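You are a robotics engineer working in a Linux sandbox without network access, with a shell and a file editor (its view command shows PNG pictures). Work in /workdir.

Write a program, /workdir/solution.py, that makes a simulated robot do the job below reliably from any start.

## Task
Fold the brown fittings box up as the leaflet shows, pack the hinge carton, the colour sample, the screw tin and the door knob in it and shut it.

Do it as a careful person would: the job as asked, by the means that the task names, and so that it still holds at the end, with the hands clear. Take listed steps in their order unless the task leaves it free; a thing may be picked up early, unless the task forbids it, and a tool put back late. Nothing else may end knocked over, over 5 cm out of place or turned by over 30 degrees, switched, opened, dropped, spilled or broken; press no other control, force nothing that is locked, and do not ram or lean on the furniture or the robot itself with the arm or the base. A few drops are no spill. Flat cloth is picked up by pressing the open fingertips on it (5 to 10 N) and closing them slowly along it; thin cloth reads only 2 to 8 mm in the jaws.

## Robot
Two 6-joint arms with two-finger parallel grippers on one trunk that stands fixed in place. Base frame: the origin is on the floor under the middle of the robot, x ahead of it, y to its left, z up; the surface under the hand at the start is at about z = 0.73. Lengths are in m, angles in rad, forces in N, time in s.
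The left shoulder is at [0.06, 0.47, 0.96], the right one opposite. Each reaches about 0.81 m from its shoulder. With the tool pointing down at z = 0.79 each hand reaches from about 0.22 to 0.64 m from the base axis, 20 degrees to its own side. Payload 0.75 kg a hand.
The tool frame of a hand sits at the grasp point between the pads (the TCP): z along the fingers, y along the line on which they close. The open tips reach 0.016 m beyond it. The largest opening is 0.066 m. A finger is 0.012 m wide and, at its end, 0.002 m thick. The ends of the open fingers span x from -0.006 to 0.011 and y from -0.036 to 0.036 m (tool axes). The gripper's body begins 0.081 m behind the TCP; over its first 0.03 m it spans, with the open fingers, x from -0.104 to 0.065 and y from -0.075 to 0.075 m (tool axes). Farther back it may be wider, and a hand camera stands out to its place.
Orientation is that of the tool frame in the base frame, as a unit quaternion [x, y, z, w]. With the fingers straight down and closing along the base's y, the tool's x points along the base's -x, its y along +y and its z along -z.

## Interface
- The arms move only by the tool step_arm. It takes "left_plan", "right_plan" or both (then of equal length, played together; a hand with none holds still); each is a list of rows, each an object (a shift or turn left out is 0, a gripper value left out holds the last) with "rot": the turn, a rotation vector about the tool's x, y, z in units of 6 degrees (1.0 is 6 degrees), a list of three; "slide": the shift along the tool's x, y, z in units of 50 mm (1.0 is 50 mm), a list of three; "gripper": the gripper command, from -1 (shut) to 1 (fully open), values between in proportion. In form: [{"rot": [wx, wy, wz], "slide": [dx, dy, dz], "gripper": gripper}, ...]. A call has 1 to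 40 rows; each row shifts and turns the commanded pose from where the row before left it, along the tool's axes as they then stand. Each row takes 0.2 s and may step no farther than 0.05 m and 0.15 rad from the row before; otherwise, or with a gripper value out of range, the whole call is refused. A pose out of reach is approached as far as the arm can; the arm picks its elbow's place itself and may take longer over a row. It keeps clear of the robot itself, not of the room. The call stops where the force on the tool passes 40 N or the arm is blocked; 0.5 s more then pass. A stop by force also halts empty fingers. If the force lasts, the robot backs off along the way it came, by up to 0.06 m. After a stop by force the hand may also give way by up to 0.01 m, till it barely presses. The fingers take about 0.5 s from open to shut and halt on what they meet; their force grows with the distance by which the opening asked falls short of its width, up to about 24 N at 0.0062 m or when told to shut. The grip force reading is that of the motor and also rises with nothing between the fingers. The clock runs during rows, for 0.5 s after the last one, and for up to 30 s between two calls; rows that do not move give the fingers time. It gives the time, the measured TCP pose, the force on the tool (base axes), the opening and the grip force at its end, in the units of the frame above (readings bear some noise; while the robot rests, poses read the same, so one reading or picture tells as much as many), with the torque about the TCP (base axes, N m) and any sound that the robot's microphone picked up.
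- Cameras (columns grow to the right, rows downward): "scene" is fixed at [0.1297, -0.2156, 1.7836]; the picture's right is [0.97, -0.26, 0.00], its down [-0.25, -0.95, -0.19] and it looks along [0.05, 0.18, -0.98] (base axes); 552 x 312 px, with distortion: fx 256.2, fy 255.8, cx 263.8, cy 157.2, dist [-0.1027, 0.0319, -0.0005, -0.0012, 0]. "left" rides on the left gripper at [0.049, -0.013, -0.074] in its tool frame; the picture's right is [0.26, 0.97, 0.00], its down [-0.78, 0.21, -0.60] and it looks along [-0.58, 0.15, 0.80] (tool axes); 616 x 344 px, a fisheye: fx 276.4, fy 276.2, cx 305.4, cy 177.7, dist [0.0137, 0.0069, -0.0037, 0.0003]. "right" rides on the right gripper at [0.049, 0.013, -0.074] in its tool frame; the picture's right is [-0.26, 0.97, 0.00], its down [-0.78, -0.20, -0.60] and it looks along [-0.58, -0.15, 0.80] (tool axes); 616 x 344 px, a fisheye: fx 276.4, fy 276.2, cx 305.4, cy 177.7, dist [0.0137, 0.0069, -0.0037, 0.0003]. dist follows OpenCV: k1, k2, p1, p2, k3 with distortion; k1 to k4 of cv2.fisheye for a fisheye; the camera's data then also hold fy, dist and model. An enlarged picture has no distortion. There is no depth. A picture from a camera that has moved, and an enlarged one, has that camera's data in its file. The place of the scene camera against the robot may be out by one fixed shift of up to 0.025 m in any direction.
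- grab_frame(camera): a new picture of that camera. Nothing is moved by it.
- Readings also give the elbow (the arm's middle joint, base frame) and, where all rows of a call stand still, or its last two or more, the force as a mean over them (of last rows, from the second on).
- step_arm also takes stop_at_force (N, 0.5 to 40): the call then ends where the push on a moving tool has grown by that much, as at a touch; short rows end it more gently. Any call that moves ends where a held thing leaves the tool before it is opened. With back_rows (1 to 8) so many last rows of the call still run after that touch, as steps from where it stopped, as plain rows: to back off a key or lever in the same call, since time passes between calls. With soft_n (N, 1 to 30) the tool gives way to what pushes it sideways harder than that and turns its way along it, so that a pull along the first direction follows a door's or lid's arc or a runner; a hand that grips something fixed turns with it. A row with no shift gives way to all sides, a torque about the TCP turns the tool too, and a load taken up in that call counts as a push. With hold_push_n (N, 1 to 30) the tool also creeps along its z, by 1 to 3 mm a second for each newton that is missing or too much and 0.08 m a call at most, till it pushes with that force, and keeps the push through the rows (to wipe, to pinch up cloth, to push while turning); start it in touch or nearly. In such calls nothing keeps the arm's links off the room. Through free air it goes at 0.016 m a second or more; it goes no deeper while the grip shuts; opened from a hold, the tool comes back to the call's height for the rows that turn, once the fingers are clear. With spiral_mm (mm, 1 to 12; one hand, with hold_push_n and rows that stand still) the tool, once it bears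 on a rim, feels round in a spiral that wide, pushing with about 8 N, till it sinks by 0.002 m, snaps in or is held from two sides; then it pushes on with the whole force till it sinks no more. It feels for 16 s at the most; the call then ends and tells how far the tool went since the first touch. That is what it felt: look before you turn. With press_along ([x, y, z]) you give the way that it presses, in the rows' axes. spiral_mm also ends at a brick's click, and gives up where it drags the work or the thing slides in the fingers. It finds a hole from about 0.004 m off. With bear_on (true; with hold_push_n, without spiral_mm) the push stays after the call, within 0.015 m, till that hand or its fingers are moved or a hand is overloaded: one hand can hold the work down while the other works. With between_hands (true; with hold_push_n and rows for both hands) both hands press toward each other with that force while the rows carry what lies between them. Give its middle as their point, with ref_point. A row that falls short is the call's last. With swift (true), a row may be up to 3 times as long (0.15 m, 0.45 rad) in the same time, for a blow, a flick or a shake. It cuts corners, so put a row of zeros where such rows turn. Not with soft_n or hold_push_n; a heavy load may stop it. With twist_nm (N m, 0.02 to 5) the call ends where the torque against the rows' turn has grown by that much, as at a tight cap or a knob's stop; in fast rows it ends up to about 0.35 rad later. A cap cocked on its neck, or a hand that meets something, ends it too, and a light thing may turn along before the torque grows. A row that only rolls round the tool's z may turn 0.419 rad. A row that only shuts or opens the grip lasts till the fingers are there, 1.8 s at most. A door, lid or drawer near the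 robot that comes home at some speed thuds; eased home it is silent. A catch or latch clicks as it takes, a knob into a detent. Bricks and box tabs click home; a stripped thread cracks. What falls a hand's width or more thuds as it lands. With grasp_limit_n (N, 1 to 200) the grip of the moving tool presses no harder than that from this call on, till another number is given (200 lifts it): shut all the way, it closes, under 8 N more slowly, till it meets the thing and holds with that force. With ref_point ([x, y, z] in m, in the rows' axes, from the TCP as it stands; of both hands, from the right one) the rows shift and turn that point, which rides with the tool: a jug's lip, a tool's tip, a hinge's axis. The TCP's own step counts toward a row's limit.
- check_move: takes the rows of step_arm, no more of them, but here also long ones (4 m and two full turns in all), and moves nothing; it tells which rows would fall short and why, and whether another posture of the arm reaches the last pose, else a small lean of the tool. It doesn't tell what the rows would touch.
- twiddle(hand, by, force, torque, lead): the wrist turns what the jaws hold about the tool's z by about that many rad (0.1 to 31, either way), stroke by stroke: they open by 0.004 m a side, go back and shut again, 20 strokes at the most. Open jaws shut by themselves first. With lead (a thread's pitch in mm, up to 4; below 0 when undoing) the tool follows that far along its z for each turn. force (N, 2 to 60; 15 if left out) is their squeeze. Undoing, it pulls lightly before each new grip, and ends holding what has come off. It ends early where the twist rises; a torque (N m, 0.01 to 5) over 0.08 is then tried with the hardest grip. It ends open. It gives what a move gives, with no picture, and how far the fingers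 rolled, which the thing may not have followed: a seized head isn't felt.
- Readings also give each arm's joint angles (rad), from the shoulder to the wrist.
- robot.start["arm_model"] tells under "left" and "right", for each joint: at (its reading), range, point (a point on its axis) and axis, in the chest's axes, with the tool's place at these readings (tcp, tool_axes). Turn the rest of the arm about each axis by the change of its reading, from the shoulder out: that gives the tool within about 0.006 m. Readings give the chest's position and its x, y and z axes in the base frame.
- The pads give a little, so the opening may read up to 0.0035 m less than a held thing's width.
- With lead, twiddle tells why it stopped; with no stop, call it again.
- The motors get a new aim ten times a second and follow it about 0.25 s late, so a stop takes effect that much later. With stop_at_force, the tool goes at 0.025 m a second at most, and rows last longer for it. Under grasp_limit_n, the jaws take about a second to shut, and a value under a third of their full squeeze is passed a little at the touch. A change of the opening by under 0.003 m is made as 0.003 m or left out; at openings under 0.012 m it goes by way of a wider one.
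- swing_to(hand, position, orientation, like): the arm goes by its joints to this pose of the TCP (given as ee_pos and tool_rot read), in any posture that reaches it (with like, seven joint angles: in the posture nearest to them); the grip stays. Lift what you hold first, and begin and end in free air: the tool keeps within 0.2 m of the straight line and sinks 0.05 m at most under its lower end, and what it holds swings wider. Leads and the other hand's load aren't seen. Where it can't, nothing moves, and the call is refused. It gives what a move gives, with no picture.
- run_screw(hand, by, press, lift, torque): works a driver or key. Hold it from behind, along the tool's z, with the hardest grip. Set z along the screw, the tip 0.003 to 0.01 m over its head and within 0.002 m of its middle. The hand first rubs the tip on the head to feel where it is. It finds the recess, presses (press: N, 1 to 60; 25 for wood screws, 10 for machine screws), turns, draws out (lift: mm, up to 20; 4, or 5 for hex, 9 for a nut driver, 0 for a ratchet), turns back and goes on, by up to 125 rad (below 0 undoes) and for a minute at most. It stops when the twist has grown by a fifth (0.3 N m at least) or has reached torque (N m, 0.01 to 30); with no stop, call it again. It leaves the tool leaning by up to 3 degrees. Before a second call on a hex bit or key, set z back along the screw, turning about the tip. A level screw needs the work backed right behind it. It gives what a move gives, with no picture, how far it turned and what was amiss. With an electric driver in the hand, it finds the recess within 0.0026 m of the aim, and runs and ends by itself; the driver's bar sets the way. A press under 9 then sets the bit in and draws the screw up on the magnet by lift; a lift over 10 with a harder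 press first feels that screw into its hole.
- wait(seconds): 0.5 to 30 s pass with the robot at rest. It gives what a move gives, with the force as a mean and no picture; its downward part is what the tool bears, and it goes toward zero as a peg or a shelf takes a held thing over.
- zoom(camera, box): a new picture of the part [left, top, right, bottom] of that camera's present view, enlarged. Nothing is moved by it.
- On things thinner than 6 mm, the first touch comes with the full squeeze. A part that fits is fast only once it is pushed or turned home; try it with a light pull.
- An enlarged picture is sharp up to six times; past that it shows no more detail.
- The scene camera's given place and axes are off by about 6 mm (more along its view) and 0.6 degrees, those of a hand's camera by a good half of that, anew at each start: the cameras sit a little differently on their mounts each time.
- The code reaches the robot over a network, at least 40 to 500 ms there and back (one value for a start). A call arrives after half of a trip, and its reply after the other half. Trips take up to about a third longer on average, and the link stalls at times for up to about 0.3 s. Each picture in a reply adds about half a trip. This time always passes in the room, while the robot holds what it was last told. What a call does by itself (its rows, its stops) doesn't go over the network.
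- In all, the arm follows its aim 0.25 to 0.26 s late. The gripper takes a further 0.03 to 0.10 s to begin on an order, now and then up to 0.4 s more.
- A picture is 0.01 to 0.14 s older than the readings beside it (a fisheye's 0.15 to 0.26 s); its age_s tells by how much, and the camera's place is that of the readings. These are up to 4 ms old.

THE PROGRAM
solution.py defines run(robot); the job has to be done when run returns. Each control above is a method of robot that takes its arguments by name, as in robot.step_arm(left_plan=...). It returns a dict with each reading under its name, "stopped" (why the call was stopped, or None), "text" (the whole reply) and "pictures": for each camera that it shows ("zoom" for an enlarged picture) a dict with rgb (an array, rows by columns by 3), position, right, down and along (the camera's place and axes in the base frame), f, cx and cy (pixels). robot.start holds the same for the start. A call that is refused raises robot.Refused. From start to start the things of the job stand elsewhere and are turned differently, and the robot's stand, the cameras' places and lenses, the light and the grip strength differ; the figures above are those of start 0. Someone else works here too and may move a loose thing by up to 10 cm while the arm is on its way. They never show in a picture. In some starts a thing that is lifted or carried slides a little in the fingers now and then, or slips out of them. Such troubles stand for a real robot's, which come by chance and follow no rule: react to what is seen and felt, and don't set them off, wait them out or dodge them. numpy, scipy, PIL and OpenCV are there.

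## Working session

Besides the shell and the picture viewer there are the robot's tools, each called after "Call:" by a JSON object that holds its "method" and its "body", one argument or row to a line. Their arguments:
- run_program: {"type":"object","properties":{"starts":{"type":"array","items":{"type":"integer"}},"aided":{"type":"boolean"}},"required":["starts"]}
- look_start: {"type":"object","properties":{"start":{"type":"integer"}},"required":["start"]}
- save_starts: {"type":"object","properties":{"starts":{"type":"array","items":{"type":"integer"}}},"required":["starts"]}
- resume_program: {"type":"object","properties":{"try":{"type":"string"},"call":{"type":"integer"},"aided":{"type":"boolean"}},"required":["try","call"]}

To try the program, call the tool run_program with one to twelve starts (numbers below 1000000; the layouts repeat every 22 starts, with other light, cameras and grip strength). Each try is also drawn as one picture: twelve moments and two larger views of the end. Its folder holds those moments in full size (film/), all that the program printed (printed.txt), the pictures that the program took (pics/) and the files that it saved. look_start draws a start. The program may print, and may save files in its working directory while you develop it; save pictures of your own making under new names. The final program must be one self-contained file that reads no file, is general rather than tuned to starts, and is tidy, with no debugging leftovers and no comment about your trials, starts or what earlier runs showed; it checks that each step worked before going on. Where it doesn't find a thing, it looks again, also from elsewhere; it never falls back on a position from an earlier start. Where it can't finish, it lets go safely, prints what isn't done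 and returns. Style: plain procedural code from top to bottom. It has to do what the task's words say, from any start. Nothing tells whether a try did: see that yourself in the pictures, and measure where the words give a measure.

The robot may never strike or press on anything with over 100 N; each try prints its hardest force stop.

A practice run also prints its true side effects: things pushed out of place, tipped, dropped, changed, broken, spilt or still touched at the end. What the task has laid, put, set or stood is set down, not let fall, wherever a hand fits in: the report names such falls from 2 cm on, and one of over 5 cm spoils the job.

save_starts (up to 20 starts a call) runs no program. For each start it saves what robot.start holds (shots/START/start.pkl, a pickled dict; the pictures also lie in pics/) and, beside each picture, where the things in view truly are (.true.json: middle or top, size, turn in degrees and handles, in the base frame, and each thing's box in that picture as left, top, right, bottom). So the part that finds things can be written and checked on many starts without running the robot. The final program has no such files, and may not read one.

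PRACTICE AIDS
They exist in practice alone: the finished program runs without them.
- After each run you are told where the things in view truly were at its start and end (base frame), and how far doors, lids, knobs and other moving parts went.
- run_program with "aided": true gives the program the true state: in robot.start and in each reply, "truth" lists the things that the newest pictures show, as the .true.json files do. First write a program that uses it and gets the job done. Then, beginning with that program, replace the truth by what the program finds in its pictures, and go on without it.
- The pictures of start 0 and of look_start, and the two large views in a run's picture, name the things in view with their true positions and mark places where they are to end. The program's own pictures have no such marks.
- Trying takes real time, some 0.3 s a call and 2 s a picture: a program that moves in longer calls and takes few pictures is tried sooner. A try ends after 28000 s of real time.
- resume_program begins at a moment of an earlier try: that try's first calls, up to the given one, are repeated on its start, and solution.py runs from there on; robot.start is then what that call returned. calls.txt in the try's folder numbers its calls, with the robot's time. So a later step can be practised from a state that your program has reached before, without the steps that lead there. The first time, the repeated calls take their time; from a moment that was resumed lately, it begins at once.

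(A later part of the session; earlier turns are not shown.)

```bash
cd /workdir; ls -R runs/003_start1; head -c 3500 runs/003_start1/printed.txt; cat runs/003_start1/calls.txt; python3 -c "
import pickle
s=pickle.load(open('shots/0/start.pkl','rb')); print(s.keys())"
```

```text
runs/003_start1:
calls.txt
film
film.png
pics
printed.txt
solution.py

runs/003_start1/film:
00_0s.png
01_0s.png
02_0s.png
03_0s.png
04_0s.png
05_0s.png
06_3s.png
07_3s.png
08_3s.png
09_3s.png
10_3s.png
11_3s.png

runs/003_start1/pics:
000_left.json
000_left.png
000_right.json
000_right.png
000_scene.json
000_scene.png
001_zoom.json
001_zoom.png
002_zoom.json
002_zoom.png
003_zoom.json
003_zoom.png
004_zoom.json
004_zoom.png
005_zoom.json
005_zoom.png
006_zoom.json
006_zoom.png
dict_keys(['stopped', 'text', 'time_s', 'left_ee_pos', 'left_tool_rot', 'left_wrist_force', 'left_torque', 'left_grip_width', 'left_grasp_force', 'left_joint angles', 'left_elbow', 'right_ee_pos', 'right_tool_rot', 'right_wrist_force', 'right_torque', 'right_grip_width', 'right_grasp_force', 'right_joint angles', 'right_elbow', 'chest position', 'chest axes', 'truth', 'pictures', 'arm_model'])
dict_keys(['stopped', 'text', '2.76 times; it has an f, cx and cy of its own', 'truth', 'pictures'])
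2.76 times; it has an f, cx and cy of its own
{'name': 'brown fittings box', 'centre': [0.42, -0.142, 0.731], 'size': [0.183, 0.173, 0.003], 'yaw': -6.0, 'tilt': 0, 'foot_top_z': [0.73, 0.733]}
{'name': 'hinge carton', 'centre': [0.345, -0.581, 0.741], 'size': [0.082, 0.046, 0.023], 'yaw': 133.0, 'tilt': 0, 'foot_top_z': [0.73, 0.753]}
{'name': 'brown fittings box inside', 'top': [0.42, -0.14, 0.733], 'size': [0.156, 0.136], 'yaw': -6.0}
{'name': 'colour sample', 'centre': [0.445, -0.437, 0.739], 'size': [0.066, 0.044, 0.018], 'yaw': -20.0, 'tilt': 0, 'foot_top_z': [0.73, 0.748]}
{'name': 'screw tin', 'centre': [0.317, 0.332, 0.74], 'size': [0.043, 0.043, 0.021], 'yaw': -97.0, 'tilt': 0, 'foot_top_z': [0.73, 0.751]}
{'name': 'door knob', 'centre': [0.521, 0.244, 0.741], 'size': [0.03, 0.03, 0.023], 'yaw': -120.0, 'tilt': 0, 'foot_top_z': [0.73, 0.753]}
{'name': 'brown fittings box left front ear', 'centre': [0.292, -0.242, 0.731], 'handles': [[0.3, -0.266, 0.731]], 'moves': 'turns', 'axis': [-0.99, 0.1, 0.0], 'pivot': [0.294, -0.213, 0.731], 'now': -0.0, 'shut_open': [90.0, 0.0]}
{'name': 'brown fittings box front wall', 'centre': [0.409, -0.254, 0.731], 'moves': 'turns', 'axis': [-0.99, 0.1, 0.0], 'pivot': [0.411, -0.228, 0.731], 'now': -0.0, 'shut_open': [90.0, 0.0]}
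{'name': 'brown fittings box wall top', 'centre': [0.406, -0.283, 0.731], 'moves': 'turns', 'axis': [-0.99, 0.1, 0.0], 'pivot': [0.406, -0.279, 0.731], 'now': -0.0, 'shut_open': [90.0, 0.0]}
{'name': 'brown fittings box inner wall', 'centre': [0.403, -0.311, 0.731], 'handles': [[0.401, -0.328, 0.731]], 'moves': 'turns', 'axis': [-0.99, 0.1, 0.0], 'pivot': [0.405, -0.286, 0.731], 'now': -0.0, 'shut_open': [90.0, 0.0]}
{'name': 'brown fittings box left back ear', 'centre': [0.315, -0.019, 0.731], 'handles': [[0.327, 0.002, 0.731]], 'moves': 'turns', 'axis': [0.99, -0.1, 0.0], 'pivot': [0.311, -0.047, 0.731], 'now': 0.0, 'shut_open': [90.0, 0.0]}
{'name': 'brown fittings box left side', 'centre': [0.303, -0.13, 0.731], 'moves': 'turns', 'axis': [0.1, 0.99, 0.0], 'pivot': [0.329, -0.133, 0.731], 'now': 0.0, 'shut_open': [90.0, 0.0]}
{'name': 'brown fittings box left lid wing', 'centre': [0.336, 0.09, 0.731], 'handles': [[0.322, 0.103, 0.731]], 'moves': 'turns', 'axis': [0.1, 0.99, 0.0], 'pivot': [0.356, 0.085, 0.731], 'now': 0.0, 'shut_open': [90.0, 0.0]}
{'name': 'brown fittings box right front ear', 'centre': [0.525, -0.266, 0.731], 'handles': [[0.519, -0.288, 0.731]], 'moves': 'turns', 'axis': [-0.99, 0.1, 0.0], 'pivot': [0.529, -0.237, 0.731], 'now': -0.0, 'shut_open': [90.0, 0.0]}
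{'name': 'brown fittings box back wall', 'centre': [0.431, -0.03, 0.731], 'moves': 'turns', 'axis': [0.99, -0.1, 0.0], 'pivot': [0.429, -0.056, 0.731], 'now': -0.0, 'shut_open': [90.0, 0.0]}
{'name': 'brown fittings box lid', 'centre': [0.442, 0.076, 0.731], 'moves': 'turns', 'axis': [0.99, -0.1, 0.0], 'pivot': [0.434, -0.005, 0.731], 'now': 0.0, 'shut_open': [90.0, 0.0]}
1 0.2 s zoom
2 0.7 s zoom
3 1.1 s zoom
4 1.6 s zoom
5 2.0 s zoom
6 2.6 s zoom
dict_keys(['stopped', 'text', 'time_s', 'left_ee_pos', 'left_tool_rot', 'left_wrist_force', 'left_torque', 'left_grip_width', 'left_grasp_force', 'left_joint angles', 'left_elbow', 'right_ee_pos', 'right_tool_rot', 'right_wrist_force', 'right_torque', 'right_grip_width', 'right_grasp_force', 'right_joint angles', 'right_elbow', 'chest position', 'chest axes', 'pictures', 'arm_model'])
```

View /workdir/runs/003_start1/pics/001_zoom.png

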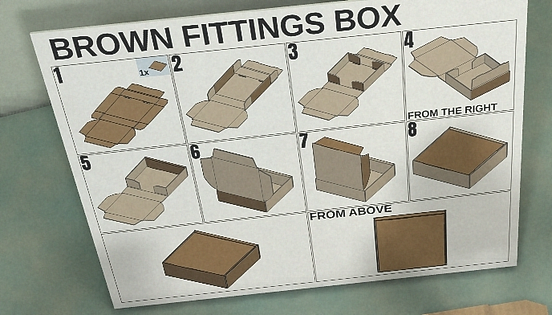

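View /workdir/runs/003_start1/pics/002_zoom.png

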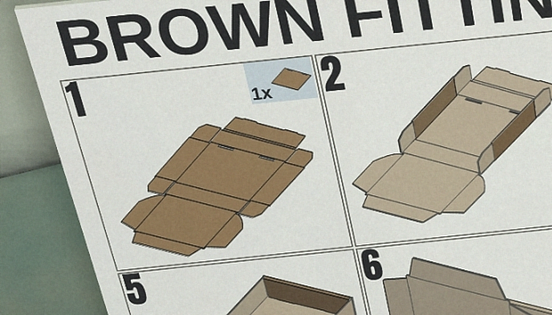

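View /workdir/runs/003_start1/film.png

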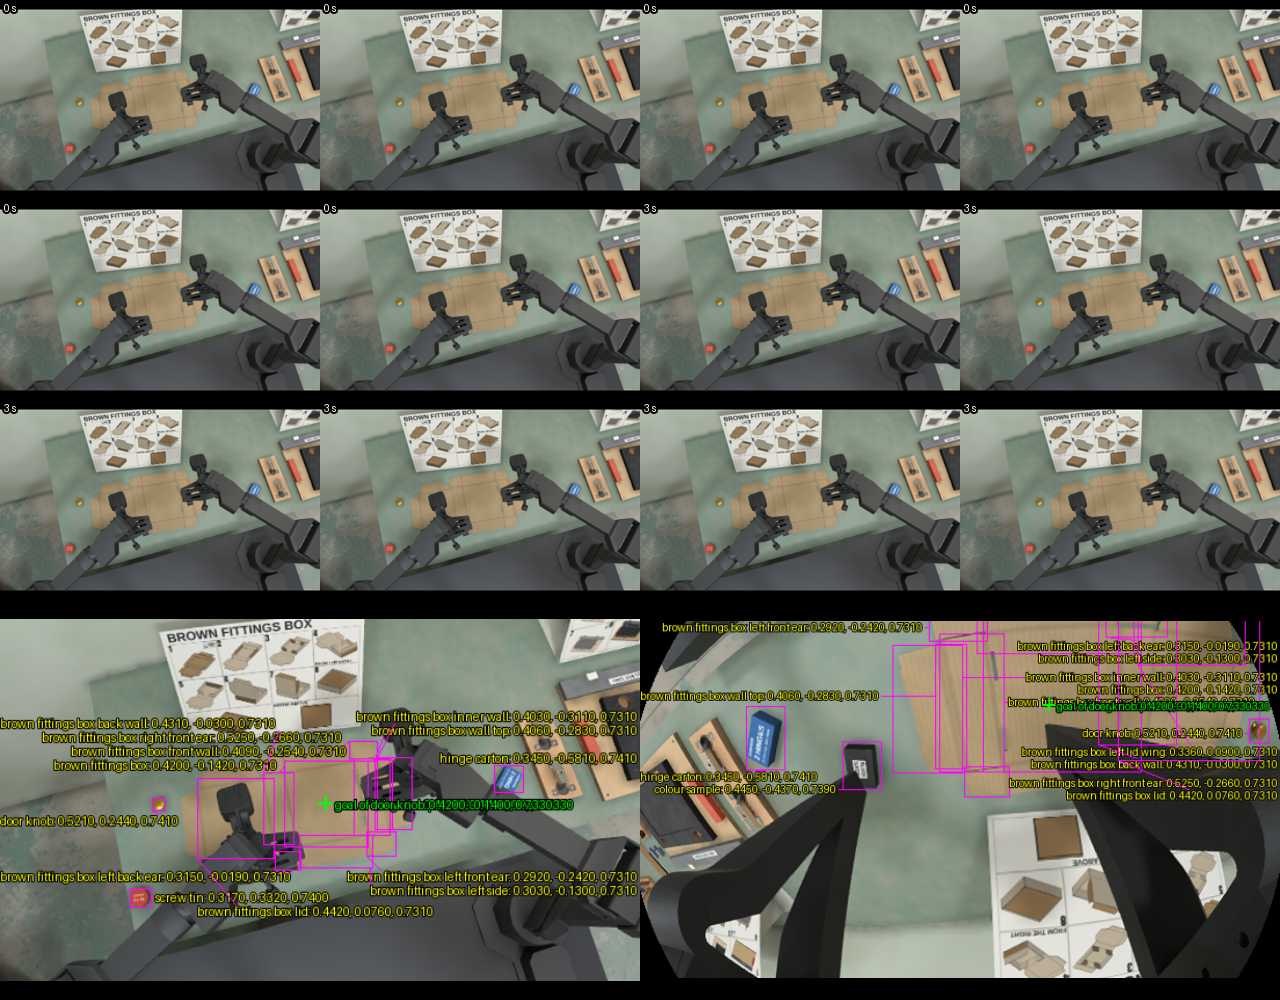

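```bash
cd /workdir; python3 - <<'E'
import cv2, numpy as np
ims=[cv2.imread(f'runs/003_start1/pics/00{i}_zoom.png') for i in range(2,7)]
print([i.shape for i in ims])
ims=[cv2.resize(i,(900,514),interpolation=cv2.INTER_CUBIC) for i in ims]
cv2.imwrite('view/leaf.png',np.vstack([np.hstack(ims[0:2]),np.hstack(ims[2:4])]))
E
cat runs/003_start1/pics/002_zoom.json
```

```text
[(315, 552, 3), (315, 552, 3), (315, 552, 3), (315, 552, 3), (315, 552, 3)]
{"position": [0.184, -0.0387, 1.8227], "right": [-0.2613, -0.9653, 0.0], "down": [-0.9411, 0.2548, -0.2223], "along": [0.2146, -0.0581, -0.975], "f": 2396.2, "cx": 784.0, "cy": 898.0, "age_s": 0.126}
```

View /workdir/view/leaf.png

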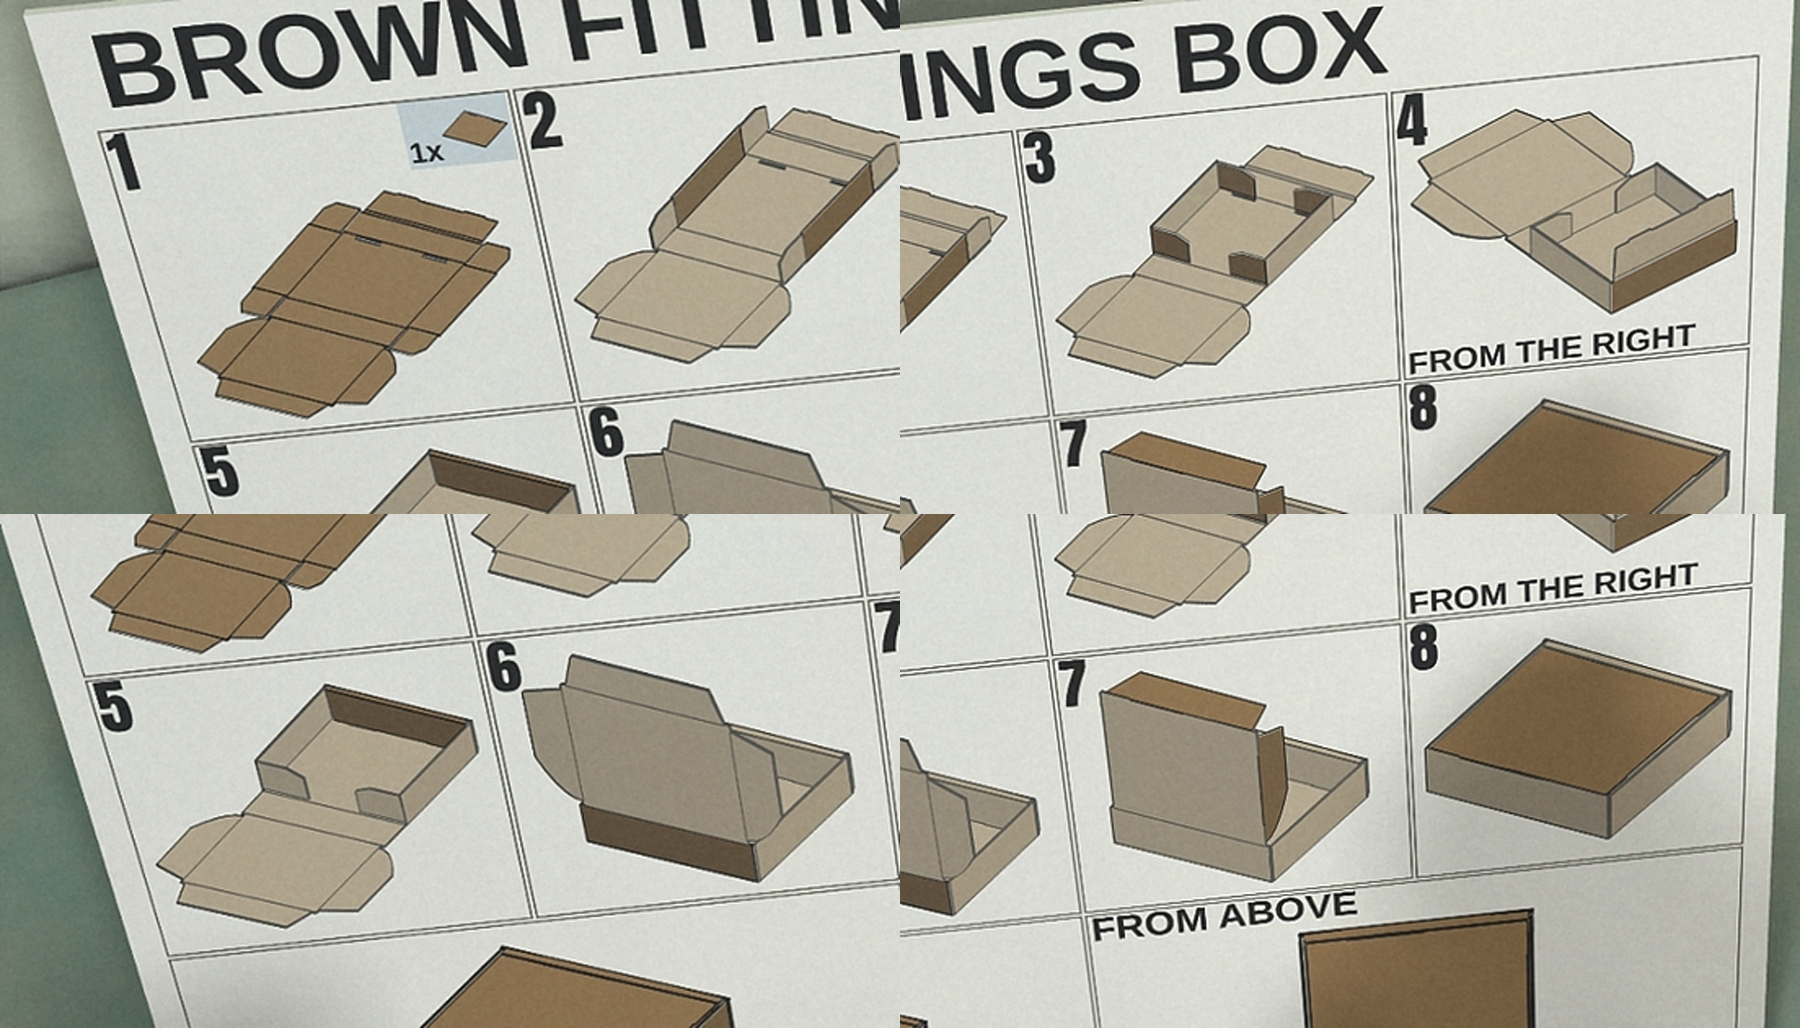

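```bash
cd /workdir; python3 - <<'E'
import json,pickle,numpy as np
names={}
for i in range(24):
    T={}
    for c in ['scene','left','right']:
        for t in json.load(open(f'shots/{i}/pics/000_{c}.true.json'))['things']: T[t['name']]=t
    s=pickle.load(open(f'shots/{i}/start.pkl','rb')); P=s['pictures']
    b=T['brown fittings box']
    print(i,'box',b['centre'],b['size'],b['yaw'],'in',T.get('brown fittings box inside',{}).get('size'),'|',' '.join(f"{n[:5]}{T[n]['centre'][:2]}{T[n]['yaw']:.0f}" for n in ['hinge carton','colour sample','screw tin','door knob'] if n in T))
    print('    cam',P['scene']['position'],P['scene']['f'],P['scene']['rgb'].shape[:2], P['left']['f'],P['left']['rgb'].shape[:2], s['chest position'], np.array(s['arm_model']['left']['point'][1]), np.array(s['arm_model']['right']['point'][1]))
    a=np.radians(b['yaw']); R=np.array([[np.cos(a),np.sin(a)],[-np.sin(a),np.cos(a)]])
    for n,t in T.items():
        if 'pivot' in t:
            names.setdefault(n,[]).append(np.r_[R@(np.array(t['centre'][:2])-b['centre'][:2]),R@(np.array(t['pivot'][:2])-b['centre'][:2]), R@np.array(t['axis'][:2]), R@(np.array(t['handles'][0][:2])-b['centre'][:2]) if 'handles' in t else [0,0]])
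        elif 'size' in t: names.setdefault(n,[]).append(np.array(t['size']))
np.set_printoptions(precision=4,suppress=True,linewidth=200)
for n,v in names.items(): print(n,len(v),np.mean(v,0),np.std(v,0).max().round(4))
E
```

```text
0 box [0.363, 0.109, 0.731] [0.183, 0.173, 0.003] 170.0 in [0.156, 0.136] | hinge[0.381, -0.343]-161 colou[0.259, -0.364]-144 screw[0.542, 0.311]-99 door [0.316, 0.372]147
    cam [ 0.1297 -0.2156  1.7836] 256.2 (312, 552) 276.4 (344, 616) [0.0, 0.0002, 0.9599] [0.06 0.47 0.  ] [ 0.06 -0.47  0.  ]
1 box [0.42, -0.142, 0.731] [0.183, 0.173, 0.003] -6.0 in [0.156, 0.136] | hinge[0.345, -0.581]133 colou[0.445, -0.437]-20 screw[0.317, 0.332]-97 door [0.521, 0.244]-120
    cam [ 0.184  -0.0387  1.8227] 402.4 (312, 552) 276.4 (344, 616) [-0.0001, -0.0001, 0.96] [0.06 0.47 0.  ] [ 0.06 -0.47  0.  ]
2 box [0.396, 0.153, 0.731] [0.183, 0.173, 0.003] 159.0 in [0.156, 0.136] | hinge[0.458, -0.387]179 colou[0.334, -0.338]41 screw[0.65, 0.398]-29 door [0.387, 0.433]-147
    cam [0.1428 0.0749 1.8053] 402.4 (312, 552) 276.4 (344, 616) [-0.0001, 0.0, 0.9601] [0.06 0.47 0.  ] [ 0.06 -0.47  0.  ]
3 box [0.47, 0.04, 0.731] [0.183, 0.173, 0.003] 168.0 in [0.156, 0.136] | hinge[0.51, -0.357]154 colou[0.391, -0.453]-120 screw[0.437, 0.325]-175 door [0.539, 0.379]-131
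    cam [ 0.2723 -0.055   1.808 ] 384.0 (312, 552) 276.4 (344, 616) [-0.0, -0.0001, 0.9601] [0.06 0.47 0.  ] [ 0.06 -0.47  0.  ]
4 box [0.417, 0.049, 0.731] [0.183, 0.173, 0.003] -176.0 in [0.156, 0.136] | hinge[0.487, -0.324]168 colou[0.584, -0.453]93 screw[0.569, 0.416]-51 door [0.439, 0.391]81
    cam [0.195  0.1785 1.7705] 262.6 (312, 552) 276.4 (344, 616) [-0.0, -0.0001, 0.9602] [0.06 0.47 0.  ] [ 0.06 -0.47  0.  ]
5 box [0.461, -0.015, 0.731] [0.183, 0.173, 0.003] -171.0 in [0.156, 0.136] | hinge[0.297, -0.492]-133 colou[0.281, -0.374]-27 screw[0.584, 0.226]-128 door [0.354, 0.304]78
    cam [ 0.2381 -0.2782  1.7583] 287.2 (312, 552) 276.4 (344, 616) [-0.0, 0.0001, 0.9599] [0.06 0.47 0.  ] [ 0.06 -0.47  0.  ]
6 box [0.47, -0.011, 0.731] [0.183, 0.173, 0.003] 13.0 in [0.156, 0.136] | hinge[0.512, -0.386]114 colou[0.38, -0.342]-96 screw[0.292, 0.396]-64 door [0.388, 0.434]66
    cam [0.0944 0.1157 1.7683] 384.4 (312, 552) 276.4 (344, 616) [-0.0002, 0.0, 0.96] [0.06 0.47 0.  ] [ 0.06 -0.47  0.  ]
7 box [0.41, -0.046, 0.731] [0.183, 0.173, 0.003] 163.0 in [0.156, 0.136] | hinge[0.6, -0.426]69 colou[0.342, -0.493]145 screw[0.315, 0.197]130 door [0.364, 0.266]94
    cam [0.1932 0.2031 1.773 ] 369.9 (312, 552) 276.4 (344, 616) [-0.0001, -0.0001, 0.96] [0.06 0.47 0.  ] [ 0.06 -0.47  0.  ]
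8 box [0.505, 0.004, 0.731] [0.183, 0.173, 0.003] -177.0 in [0.156, 0.136] | hinge[0.43, -0.497]8 colou[0.528, -0.404]163 screw[0.381, 0.349]-87 door [0.278, 0.182]-82
    cam [0.2092 0.0746 1.7879] 232.1 (312, 552) 276.4 (344, 616) [-0.0, 0.0001, 0.96] [0.06 0.47 0.  ] [ 0.06 -0.47  0.  ]
9 box [0.454, 0.073, 0.731] [0.183, 0.173, 0.003] -175.0 in [0.156, 0.136] | hinge[0.514, -0.366]147 colou[0.332, -0.374]44 screw[0.626, 0.203]-38 door [0.569, 0.41]113
    cam [ 0.1606 -0.0224  1.8078] 358.9 (312, 552) 276.4 (344, 616) [-0.0, 0.0001, 0.9602] [0.06 0.47 0.  ] [ 0.06 -0.47  0.  ]
10 box [0.417, 0.033, 0.731] [0.183, 0.173, 0.003] -163.0 in [0.156, 0.136] | hinge[0.687, -0.239]166 colou[0.361, -0.436]-59 screw[0.398, 0.269]140 door [0.318, 0.394]170
    cam [ 0.1253 -0.1001  1.859 ] 369.0 (312, 552) 276.4 (344, 616) [-0.0001, -0.0001, 0.96] [0.06 0.47 0.  ] [ 0.06 -0.47  0.  ]
11 box [0.319, -0.029, 0.731] [0.183, 0.173, 0.003] 179.0 in [0.156, 0.136] | hinge[0.384, -0.436]-152 colou[0.27, -0.468]53 screw[0.638, 0.087]-122 door [0.301, 0.352]-16
    cam [-0.2979 -1.6864  2.2827] 402.4 (312, 552) 276.4 (344, 616) [0.0001, -0.0, 0.9599] [0.06 0.47 0.  ] [ 0.06 -0.47  0.  ]
12 box [0.429, -0.101, 0.731] [0.183, 0.173, 0.003] 149.0 in [0.156, 0.136] | hinge[0.587, -0.526]-83 colou[0.411, -0.476]-148 screw[0.41, 0.239]-109 door [0.564, 0.251]51
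    cam [ 0.1958 -0.107   1.7981] 402.4 (312, 552) 276.4 (344, 616) [0.0001, 0.0001, 0.96] [0.06 0.47 0.  ] [ 0.06 -0.47  0.  ]
13 box [0.387, 0.058, 0.731] [0.183, 0.173, 0.003] -166.0 in [0.156, 0.136] | hinge[0.615, -0.352]-7 colou[0.284, -0.324]-117 screw[0.318, 0.322]-111 door [0.635, 0.336]-99
    cam [ 0.1803 -0.1128  1.8079] 261.1 (312, 552) 276.4 (344, 616) [-0.0002, 0.0, 0.96] [0.06 0.47 0.  ] [ 0.06 -0.47  0.  ]
14 box [0.472, -0.04, 0.731] [0.183, 0.173, 0.003] 8.0 in [0.156, 0.136] | hinge[0.4, -0.347]-176 colou[0.408, -0.491]-162 screw[0.644, 0.297]150 door [0.441, 0.34]-84
    cam [ 0.0826 -0.5885  1.6044] 326.6 (312, 552) 276.4 (344, 616) [0.0, 0.0, 0.96] [0.06 0.47 0.  ] [ 0.06 -0.47  0.  ]
15 box [0.398, 0.07, 0.731] [0.183, 0.173, 0.003] -17.0 in [0.156, 0.136] | hinge[0.493, -0.29]0 colou[0.373, -0.345]-113 screw[0.429, 0.47]-33 door [0.279, 0.425]146
    cam [-0.0435  0.0404  2.1534] 402.4 (312, 552) 276.4 (344, 616) [-0.0, -0.0, 0.9601] [0.06 0.47 0.  ] [ 0.06 -0.47  0.  ]
16 box [0.444, 0.048, 0.731] [0.183, 0.173, 0.003] 179.0 in [0.156, 0.136] | hinge[0.316, -0.281]-166 colou[0.359, -0.386]152 screw[0.326, 0.383]-176 door [0.423, 0.372]-70
    cam [0.2575 0.2777 1.7639] 229.6 (312, 552) 276.4 (344, 616) [0.0002, -0.0001, 0.9601] [0.06 0.47 0.  ] [ 0.06 -0.47  0.  ]
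17 box [0.45, 0.001, 0.731] [0.183, 0.173, 0.003] 2.0 in [0.156, 0.136] | hinge[0.543, -0.343]-22 colou[0.399, -0.352]-62 screw[0.363, 0.417]93 door [0.479, 0.399]-15
    cam [-0.043   0.0025  2.0619] 402.4 (312, 552) 276.4 (344, 616) [-0.0001, -0.0001, 0.9599] [0.06 0.47 0.  ] [ 0.06 -0.47  0.  ]
18 box [0.389, -0.012, 0.731] [0.183, 0.173, 0.003] -178.0 in [0.156, 0.136] | hinge[0.282, -0.553]124 colou[0.344, -0.447]98 screw[0.621, 0.158]-161 door [0.352, 0.238]-169
    cam [ 0.1046 -0.0419  1.7964] 296.7 (312, 552) 276.4 (344, 616) [0.0001, -0.0001, 0.96] [0.06 0.47 0.  ] [ 0.06 -0.47  0.  ]
19 box [0.435, 0.098, 0.731] [0.183, 0.173, 0.003] -175.0 in [0.156, 0.136] | hinge[0.612, -0.325]136 colou[0.377, -0.427]-26 screw[0.292, 0.348]-79 door [0.602, 0.325]171
    cam [ 0.2299 -0.183   1.8022] 322.0 (312, 552) 276.4 (344, 616) [0.0, -0.0001, 0.96] [0.06 0.47 0.  ] [ 0.06 -0.47  0.  ]
20 box [0.449, 0.007, 0.731] [0.183, 0.173, 0.003] -163.0 in [0.156, 0.136] | hinge[0.446, -0.473]98 colou[0.29, -0.229]146 screw[0.319, 0.297]-141 door [0.407, 0.303]1
    cam [0.1952 0.0839 1.7609] 346.1 (312, 552) 276.4 (344, 616) [0.0001, 0.0, 0.9599] [0.06 0.47 0.  ] [ 0.06 -0.47  0.  ]
21 box [0.427, -0.13, 0.731] [0.183, 0.173, 0.003] 11.0 in [0.156, 0.136] | hinge[0.299, -0.424]60 colou[0.492, -0.596]87 screw[0.382, 0.292]-176 door [0.24, 0.009]127
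    cam [ 0.1227 -0.1837  1.84  ] 284.2 (312, 552) 276.4 (344, 616) [-0.0002, 0.0001, 0.96] [0.06 0.47 0.  ] [ 0.06 -0.47  0.  ]
22 box [0.363, 0.109, 0.731] [0.183, 0.173, 0.003] 170.0 in [0.156, 0.136] | hinge[0.381, -0.343]-161 colou[0.259, -0.364]-144 screw[0.542, 0.311]-99 door [0.316, 0.372]147
    cam [0.0916 0.099  1.7941] 273.8 (312, 552) 276.4 (344, 616) [0.0, 0.0001, 0.9602] [0.06 0.47 0.  ] [ 0.06 -0.47  0.  ]
23 box [0.42, -0.142, 0.731] [0.183, 0.173, 0.003] -6.0 in [0.156, 0.136] | hinge[0.345, -0.581]133 colou[0.445, -0.437]-20 screw[0.317, 0.332]-97 door [0.521, 0.244]-120
    cam [0.2054 0.1261 1.795 ] 322.3 (312, 552) 276.4 (344, 616) [-0.0, 0.0001, 0.9601] [0.06 0.47 0.  ] [ 0.06 -0.47  0.  ]
brown fittings box 24 [0.183 0.173 0.003] 0.0
hinge carton 24 [0.082 0.046 0.023] 0.0
brown fittings box inside 24 [0.156 0.136] 0.0
colour sample 24 [0.066 0.044 0.018] 0.0
screw tin 24 [0.043 0.043 0.021] 0.0
door knob 24 [0.03  0.03  0.023] 0.0
brown fittings box front wall 22 [ 0.0002 -0.1124  0.0001 -0.0866 -1.0001 -0.0015  0.      0.    ] 0.0048
brown fittings box wall top 21 [ 0.0004 -0.1413  0.0004 -0.1376 -1.     -0.0014  0.      0.    ] 0.0049
brown fittings box inner wall 19 [ 0.0004 -0.1696  0.0005 -0.1444 -1.     -0.0019  0.0004 -0.1867] 0.0046
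brown fittings box right front ear 19 [ 0.1171 -0.1124  0.1178 -0.0832 -1.0005 -0.0008  0.113  -0.1353] 0.005
brown fittings box lid 20 [-0.0003  0.2193 -0.0002  0.1376  1.0004  0.0014  0.      0.    ] 0.0041
brown fittings box right side 15 [ 0.1171  0.      0.0915  0.0001  0.0001 -1.001   0.      0.    ] 0.0051
brown fittings box right lid wing 18 [ 0.1064  0.2227  0.0866  0.2195  0.0009 -1.0008  0.1216  0.2346] 0.0043
brown fittings box left front ear 12 [-0.1168 -0.1128 -0.1174 -0.0835 -0.9992 -0.002  -0.1065 -0.1355] 0.0051
brown fittings box back wall 24 [-0.0002  0.1123 -0.0001  0.0866  1.0001  0.0013  0.      0.    ] 0.0047
brown fittings box right back ear 15 [0.1168 0.112  0.1176 0.0834 1.0011 0.0009 0.1125 0.1339] 0.0044
brown fittings box left back ear 14 [-0.1169  0.1117 -0.1178  0.0832  0.9992  0.0007 -0.1067  0.1336] 0.0049
brown fittings box left side 14 [-0.1172 -0.     -0.0914 -0.0002 -0.0018  0.999   0.      0.    ] 0.0048
brown fittings box left lid wing 14 [-0.107   0.2223 -0.0871  0.2192 -0.0011  0.9992 -0.1223  0.2342] 0.0048
brown fittings box lid flap 13 [-0.0006  0.3217 -0.0006  0.3006  1.0007  0.0018 -0.0006  0.3356] 0.0031
```

```bash
cd /workdir; pip list 2>/dev/null | head -40; cat > solution.py <<'E'
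import numpy as np, time
from scipy.spatial.transform import Rotation as Rot
np.set_printoptions(precision=4,suppress=True,linewidth=200)
def pose(r,h): return np.array(r[h+'_ee_pos']), Rot.from_quat(r[h+'_tool_rot']).as_matrix()
def rows(p0,R0,p1,R1,n,g=None):
    out=[];p,R=p0,R0
    w=Rot.from_matrix(R0.T@R1).as_rotvec()
    for i in range(1,n+1):
        pn=p0+(p1-p0)*i/n; Rn=R0@Rot.from_rotvec(w*i/n).as_matrix()
        row={'slide':list(R.T@(pn-p)/0.05),'rot':list(Rot.from_matrix(R.T@Rn).as_rotvec()/np.radians(6))}
        if g is not None: row['gripper']=g
        out.append(row); p,R=pn,Rn
    return out
D=np.diag([-1.,1,-1])
def proj(c,P):
    d=np.array(P)-c['position']; return c['cx']+c['f']*(d@c['right'])/(d@c['along']), c['cy']+c['f']*(d@c['down'])/(d@c['along'])
def run(robot):
    r=robot.start
    t=time.time()
    pl,Rl=pose(r,'left'); pr,Rr=pose(r,'right')
    L=np.array([0.35,0.5,1.0]); Rg=np.array([0.35,-0.5,1.0])
    r=robot.step_arm(left_plan=rows(pl,Rl,L,D,15),right_plan=rows(pr,Rr,Rg,D,15))
    print(time.time()-t, r.keys(), r['pictures'].keys()); print(r['text'])
    for k in range(3):
        t=time.time()
        r=robot.step_arm(left_plan=[{}]*3); print(time.time()-t,r['time_s'],r['left_ee_pos'],r['left_tool_rot'],r['right_ee_pos'],r['pictures'].keys())
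    c=robot.start['pictures']['scene']
    for P,w in (([0.45,0.0,0.73],115),([0.45,0.15,0.73],75),([0.45,-0.17,0.73],75),([0.45,0.22,0.73],55),([0.45,-0.03,0.73],55)):
        u,v=proj(c,P); t=time.time()
        z=robot.zoom(camera='scene',box=[u-w,v-w*0.75,u+w,v+w*0.75]); print(time.time()-t,z['text'], z['pictures']['zoom']['rgb'].shape)
    # show the grippers from the side
    RL=Rot.from_euler('x',-90,degrees=True).as_matrix()@D
    RR=Rot.from_euler('x',90,degrees=True).as_matrix()@D@Rot.from_euler('z',90,degrees=True).as_matrix()
    L2=np.array([0.42,0.05,1.0]); R2=np.array([0.42,-0.12,1.0])
    print(robot.check_move(left_plan=rows(L,D,L2,RL,1),right_plan=rows(Rg,D,R2,RR,1)))
    t=time.time()
    r=robot.step_arm(left_plan=rows(L,D,L2,RL,25),right_plan=rows(Rg,D,R2,RR,25)); print(time.time()-t,r['text'])
    for P in ([0.42,0.14,1.0],[0.42,-0.2,1.0]):
        u,v=proj(c,P); w=70
        robot.zoom(camera='scene',box=[u-w,v-w*0.75,u+w,v+w*0.75])
    for cam in ('left','right','scene'):
        t=time.time(); g=robot.grab_frame(camera=cam); print(time.time()-t,g.keys())
    r=robot.step_arm(left_plan=[{'gripper':-1}]*5,right_plan=[{'gripper':-1}]*5); print(r['text'])
    for P in ([0.42,0.14,1.0],[0.42,-0.2,1.0]):
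        u,v=proj(c,P); w=70
        robot.zoom(camera='scene',box=[u-w,v-w*0.75,u+w,v+w*0.75])
    robot.grab_frame(camera='left');robot.grab_frame(camera='right')
    z=robot.zoom(camera='left',box=[200,60,420,240]); print({k:v for k,v in z['pictures']['zoom'].items() if k!='rgb'})
E
```

```text
(no output)
```

Call:
{"method": "run_program", "body": {
  "starts": [9]
}}

```text
start 9: the program ran to its end; ended at 20 s after 22 calls; force stops 0; side effects: none; picture: runs/004_start9/film.png
truly, at the start (base frame, m): brown fittings box middle [0.454, 0.073, 0.731], turned -175.0 degrees; hinge carton middle [0.514, -0.366, 0.741], turned 147.0 degrees; brown fittings box inside top [0.455, 0.072, 0.733], turned -175.0 degrees; colour sample middle [0.332, -0.374, 0.739], turned 44.0 degrees; screw tin middle [0.626, 0.203, 0.74], turned -38.0 degrees; door knob middle [0.569, 0.41, 0.741], turned 113.0 degrees; brown fittings box right front ear middle [0.328, 0.175, 0.731], turned to -0.0 degrees (shut 90.0, open 0.0); brown fittings box front wall middle [0.444, 0.185, 0.731], turned to -0.0 degrees (shut 90.0, open 0.0); brown fittings box wall top middle [0.442, 0.214, 0.731], turned to -0.0 degrees (shut 90.0, open 0.0); brown fittings box inner wall middle [0.439, 0.242, 0.731], turned to -0.0 degrees (shut 90.0, open 0.0); brown fittings box right lid wing middle [0.368, -0.158, 0.731], turned to 0.0 degrees (shut 90.0, open 0.0); brown fittings box right side middle [0.338, 0.063, 0.731], turned to 0.0 degrees (shut 90.0, open 0.0); brown fittings box lid middle [0.474, -0.145, 0.731], turned to 0.0 degrees (shut 90.0, open 0.0); brown fittings box right back ear middle [0.348, -0.048, 0.731], turned to 0.0 degrees (shut 90.0,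 open 0.0); brown fittings box lid flap middle [0.483, -0.247, 0.731], turned to 0.0 degrees (shut 90.0, open 0.0); brown fittings box back wall middle [0.464, -0.038, 0.731], turned to -0.0 degrees (shut 90.0, open 0.0)
truly, at the end (base frame, m): brown fittings box middle [0.454, 0.073, 0.731], turned -175.0 degrees; hinge carton middle [0.514, -0.366, 0.741], turned 147.0 degrees; brown fittings box inside top [0.455, 0.072, 0.733], turned -175.0 degrees; colour sample middle [0.332, -0.374, 0.739], turned 44.0 degrees; screw tin middle [0.626, 0.203, 0.74], turned -38.0 degrees; door knob middle [0.569, 0.41, 0.741], turned 113.0 degrees; brown fittings box right side middle [0.338, 0.063, 0.731], turned to 0.0 degrees (shut 90.0, open 0.0); brown fittings box lid middle [0.474, -0.145, 0.731], turned to 0.0 degrees (shut 90.0, open 0.0); brown fittings box back wall middle [0.464, -0.038, 0.731], turned to -0.0 degrees (shut 90.0, open 0.0); brown fittings box right lid wing middle [0.368, -0.158, 0.731], turned to 0.0 degrees (shut 90.0, open 0.0); brown fittings box right back ear middle [0.348, -0.048, 0.731], turned to 0.0 degrees (shut 90.0, open 0.0); brown fittings box front wall middle [0.444, 0.185, 0.731], turned to -0.0 degrees (shut 90.0, open 0.0); brown fittings box lid flap middle [0.483, -0.247, 0.731], turned to 0.0 degrees (shut 90.0, open 0.0); brown fittings box right front ear middle [0.328, 0.175, 0.731], turned to -0.0 degrees (shut 90.0, open 0.0); brown fittings box left side middle [0.571, 0.084, 0.731], turned to 0.0 degrees (shut 90.0, open 0.0); brown fittings box wall top middle [0.442, 0.214, 0.731], turned to -0.0 degrees (shut 90.0, open 0.0)
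truly, parts that move: brown fittings box right front ear turns from 90 (shut) to 0 (open) degrees: -0 at the start, -0 to -0 on the way, -0 at the end; brown fittings box front wall turns from 90 (shut) to 0 (open) degrees: -0 at the start, -0 to -0 on the way, -0 at the end; brown fittings box wall top turns from 90 (shut) to 0 (open) degrees: -0 at the start, -0 to -0 on the way, -0 at the end; brown fittings box inner wall turns from 90 (shut) to 0 (open) degrees: -0 at the start, -0 to -0 on the way, -0 at the end; brown fittings box right lid wing turns from 90 (shut) to 0 (open) degrees: 0 at the start, 0 to 0 on the way, 0 at the end; brown fittings box right side turns from 90 (shut) to 0 (open) degrees: 0 at the start, 0 to 0 on the way, 0 at the end; brown fittings box lid turns from 90 (shut) to 0 (open) degrees: 0 at the start, 0 to 0 on the way, 0 at the end; brown fittings box right back ear turns from 90 (shut) to 0 (open) degrees: 0 at the start, 0 to 0 on the way, 0 at the end
2, 3)
0.4889059066772461 3.75 times; it has an f, cx and cy of its own (315, 552, 3)
0.5199921131134033 3.78 times; it has an f, cx and cy of its own (315, 552, 3)
{'stopped': None, 'text': 'every row is in reach', 'every row is in reach': '', 'pictures': {}}
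2.963787794113159 time_s: 14.9
left_ee_pos: [0.4189, 0.0515, 0.999]
left_tool_rot: [-0.001, 0.711, -0.703, -0.001]
left_wrist_force: [-4.7, 2.9, 1.5]
left_torque: [0.13, 0.01, 0.04]
left_grip_width: 0.0659
left_grasp_force: 0.0
left_joint angles: [0.546, 0.487, 0.0, 1.794, 1.941, 1.157, -0.784]
left_elbow: [0.2252, 0.3699, 1.197]
right_ee_pos: [0.4197, -0.1203, 1.0066]
right_tool_rot: [0.494, 0.503, 0.502, -0.501]
right_wrist_force: [1.3, 0.5, 2.3]
right_torque: [0.09, 0.0, 0.13]
right_grip_width: 0.0659
right_grasp_force: 0.1
right_joint angles: [0.393, 0.408, 0.0, 1.922, 1.848, 1.3, 0.761]
right_elbow: [0.2199, -0.403, 1.212]
left joints allow a turn about the tool's z of: [2.269, -3.84]
right joints allow a turn about the tool's z of: [2.269, -3.665]
chest position: [-0.0, 0.0001, 0.9602]
chest axes: [[1.0, 0.0, 0.0], [0.0, 1.0, 0.0], [0.0, 0.0, 1.0]]
1.0783507823944092 dict_keys(['stopped', 'text', 'taken', 'pictures'])
0.773902416229248 dict_keys(['stopped', 'text', 'taken', 'pictures'])
0.4109973907470703 dict_keys(['stopped', 'text', 'taken', 'pictures'])
time_s: 18.4
left_ee_pos: [0.4201, 0.0512, 0.9997]
left_tool_rot: [-0.002, 0.708, -0.706, 0.0]
left_wrist_force: [-3.7, 2.4, 0.5]
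left_mean force: [-4.25, 2.71, 1.21]
left_torque: [-0.05, -0.03, -0.02]
left_grip_width: 0.0
left_grasp_force: 24.8
left_joint angles: [0.548, 0.492, 0.0, 1.791, 1.95, 1.162, -0.789]
left_elbow: [0.226, 0.369, 1.1961]
right_ee_pos: [0.4208, -0.1203, 1.0043]
right_tool_rot: [0.496, 0.501, 0.503, -0.5]
right_wrist_force: [-0.6, -1.3, 2.6]
right_mean force: [-0.04, -0.26, 2.05]
right_torque: [-0.02, 0.02, -0.02]
right_grip_width: 0.0
right_grasp_force: 24.5
right_joint angles: [0.394, 0.414, 0.0, 1.923, 1.855, 1.297, 0.756]
right_elbow: [0.2218, -0.4031, 1.2109]
left joints allow a turn about the tool's z of: [2.269, -3.84]
right joints allow a turn about the tool's z of: [2.269, -3.665]
chest position: [-0.0, 0.0001, 0.9602]
chest axes: [[1.0, 0.0, 0.0], [0.0, 1.0, 0.0], [0.0, 0.0, 1.0]]
{'position': array([0.3715, 0.1248, 1.013 ]), 'right': array([-0.259 ,  0.0018, -0.9659]), 'down': array([ 0.7731,  0.5999, -0.2062]), 'along': array([ 0.579 , -0.8001, -0.1568]), 'f': 688.4, 'cx': 293.5, 'cy': 389.7, 'age_s': 0.204}
```

```bash
cd /workdir; head -c 2500 runs/004_start9/printed.txt; ls runs/004_start9/pics | grep png; cat runs/004_start9/calls.txt; python3 -c "import mujoco" ; python3 -c "import matplotlib; print('mpl')"; python3 -c "import numba"; which gcc g++
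```

```text
1.8448224067687988 dict_keys(['stopped', 'text', 'time_s', 'left_ee_pos', 'left_tool_rot', 'left_wrist_force', 'left_torque', 'left_grip_width', 'left_grasp_force', 'left_joint angles', 'left_elbow', 'right_ee_pos', 'right_tool_rot', 'right_wrist_force', 'right_torque', 'right_grip_width', 'right_grasp_force', 'right_joint angles', 'right_elbow', "left joints allow a turn about the tool's z of", "right joints allow a turn about the tool's z of", 'chest position', 'chest axes', 'pictures']) dict_keys([])
time_s: 3.6
left_ee_pos: [0.351, 0.4992, 0.9957]
left_tool_rot: [-0.002, 1.0, -0.006, -0.003]
left_wrist_force: [4.0, 1.0, -0.7]
left_torque: [0.03, -0.1, 0.02]
left_grip_width: 0.0659
left_grasp_force: 0.3
left_joint angles: [-0.108, -0.188, 0.0, 1.997, 0.012, 1.342, -0.108]
left_elbow: [0.0621, 0.4701, 1.266]
right_ee_pos: [0.3514, -0.4988, 0.9967]
right_tool_rot: [0.003, 1.0, 0.008, -0.002]
right_wrist_force: [5.5, -0.9, 0.5]
right_torque: [-0.05, -0.13, 0.0]
right_grip_width: 0.0659
right_grasp_force: 0.2
right_joint angles: [-0.108, -0.19, 0.0, 1.995, 0.016, 1.342, -0.108]
right_elbow: [0.062, -0.4699, 1.2661]
left joints allow a turn about the tool's z of: [2.793, -3.142]
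right joints allow a turn about the tool's z of: [3.142, -2.793]
chest position: [-0.0, 0.0001, 0.9602]
chest axes: [[1.0, 0.0, 0.0], [0.0, 1.0, 0.0], [0.0, 0.0, 1.0]]
0.6100437641143799 4.9 [0.3509, 0.4992, 0.9958] [-0.002, 1.0, -0.007, -0.003] [0.351, -0.4995, 0.9967] dict_keys([])
0.5968730449676514 6.2 [0.3507, 0.4992, 0.9958] [-0.002, 1.0, -0.007, -0.003] [0.3508, -0.4995, 0.9966] dict_keys([])
0.952711820602417 7.5 [0.3506, 0.4992, 0.9959] [-0.002, 1.0, -0.007, -0.003] [0.3507, -0.4995, 0.9966] dict_keys([])
0.6868643760681152 1.79 times; it has an f, cx and cy of its own (315, 552, 3)
0.5257489681243896 2.75 times; it has an f, cx and cy of its own (315, 552, 3)
0.5455982685089111 2.74 times; it has an f, cx and cy of its own (315, 552, 3)
0.4889059066772461 3.75 times; it has an f, cx and cy of its own (315, 552, 3)
0.5199921131134033 3.78 times; it has an f, cx and cy of its own (315, 552, 3)
{'stopped': None, 'text': 'every row is in reach', 'every row is in reach': '', 'pictures': {}}
2.963787794113159 time_s: 14.9
left_ee_pos: [0.4189, 0.0515, 0.999]
left_tool_rot: [-0.001, 0.711, -0.703, -0.001]
left_wrist_force: [-4.7, 2.9, 1.5]
left_torque: [0.13, 0.01, 0.04]
left_grip_width: 0.0659
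left_grasp_force: 0.0
left_joint angles: [0.546, 0.487, 0.0, 1.794, 1.941, 1.157, -0.78000_left.png
000_right.png
000_scene.png
006_zoom.png
007_zoom.png
008_zoom.png
009_zoom.png
010_zoom.png
014_zoom.png
015_zoom.png
016_left.png
017_right.png
018_scene.png
020_zoom.png
021_zoom.png
022_left.png
023_right.png
024_zoom.png
1 3.6 s step_arm
2 4.9 s step_arm
3 6.2 s step_arm
4 7.5 s step_arm
5 7.8 s zoom
6 8.1 s zoom
7 8.4 s zoom
8 8.7 s zoom
9 8.9 s zoom
10 9.2 s check_move
11 14.9 s step_arm
12 15.1 s zoom
13 15.4 s zoom
14 15.7 s grab_frame
15 15.9 s grab_frame
16 16.2 s grab_frame
17 18.4 s step_arm
18 18.6 s zoom
19 18.9 s zoom
20 19.2 s grab_frame
21 19.7 s grab_frame
22 20.0 s zoomTraceback (most recent call last):
  File "<string>", line 1, in <module>
    import matplotlib; print('mpl')
    ^^^^^^^^^^^^^^^^^
ModuleNotFoundError: No module named 'matplotlib'
Traceback (most recent call last):
  File "<string>", line 1, in <module>
    import numba
ModuleNotFoundError: No module named 'numba'
which: no gcc in (/usr/local/sbin:/usr/local/bin:/usr/sbin:/usr/bin:/sbin:/bin)
which: no g++ in (/usr/local/sbin:/usr/local/bin:/usr/sbin:/usr/bin:/sbin:/bin)
```

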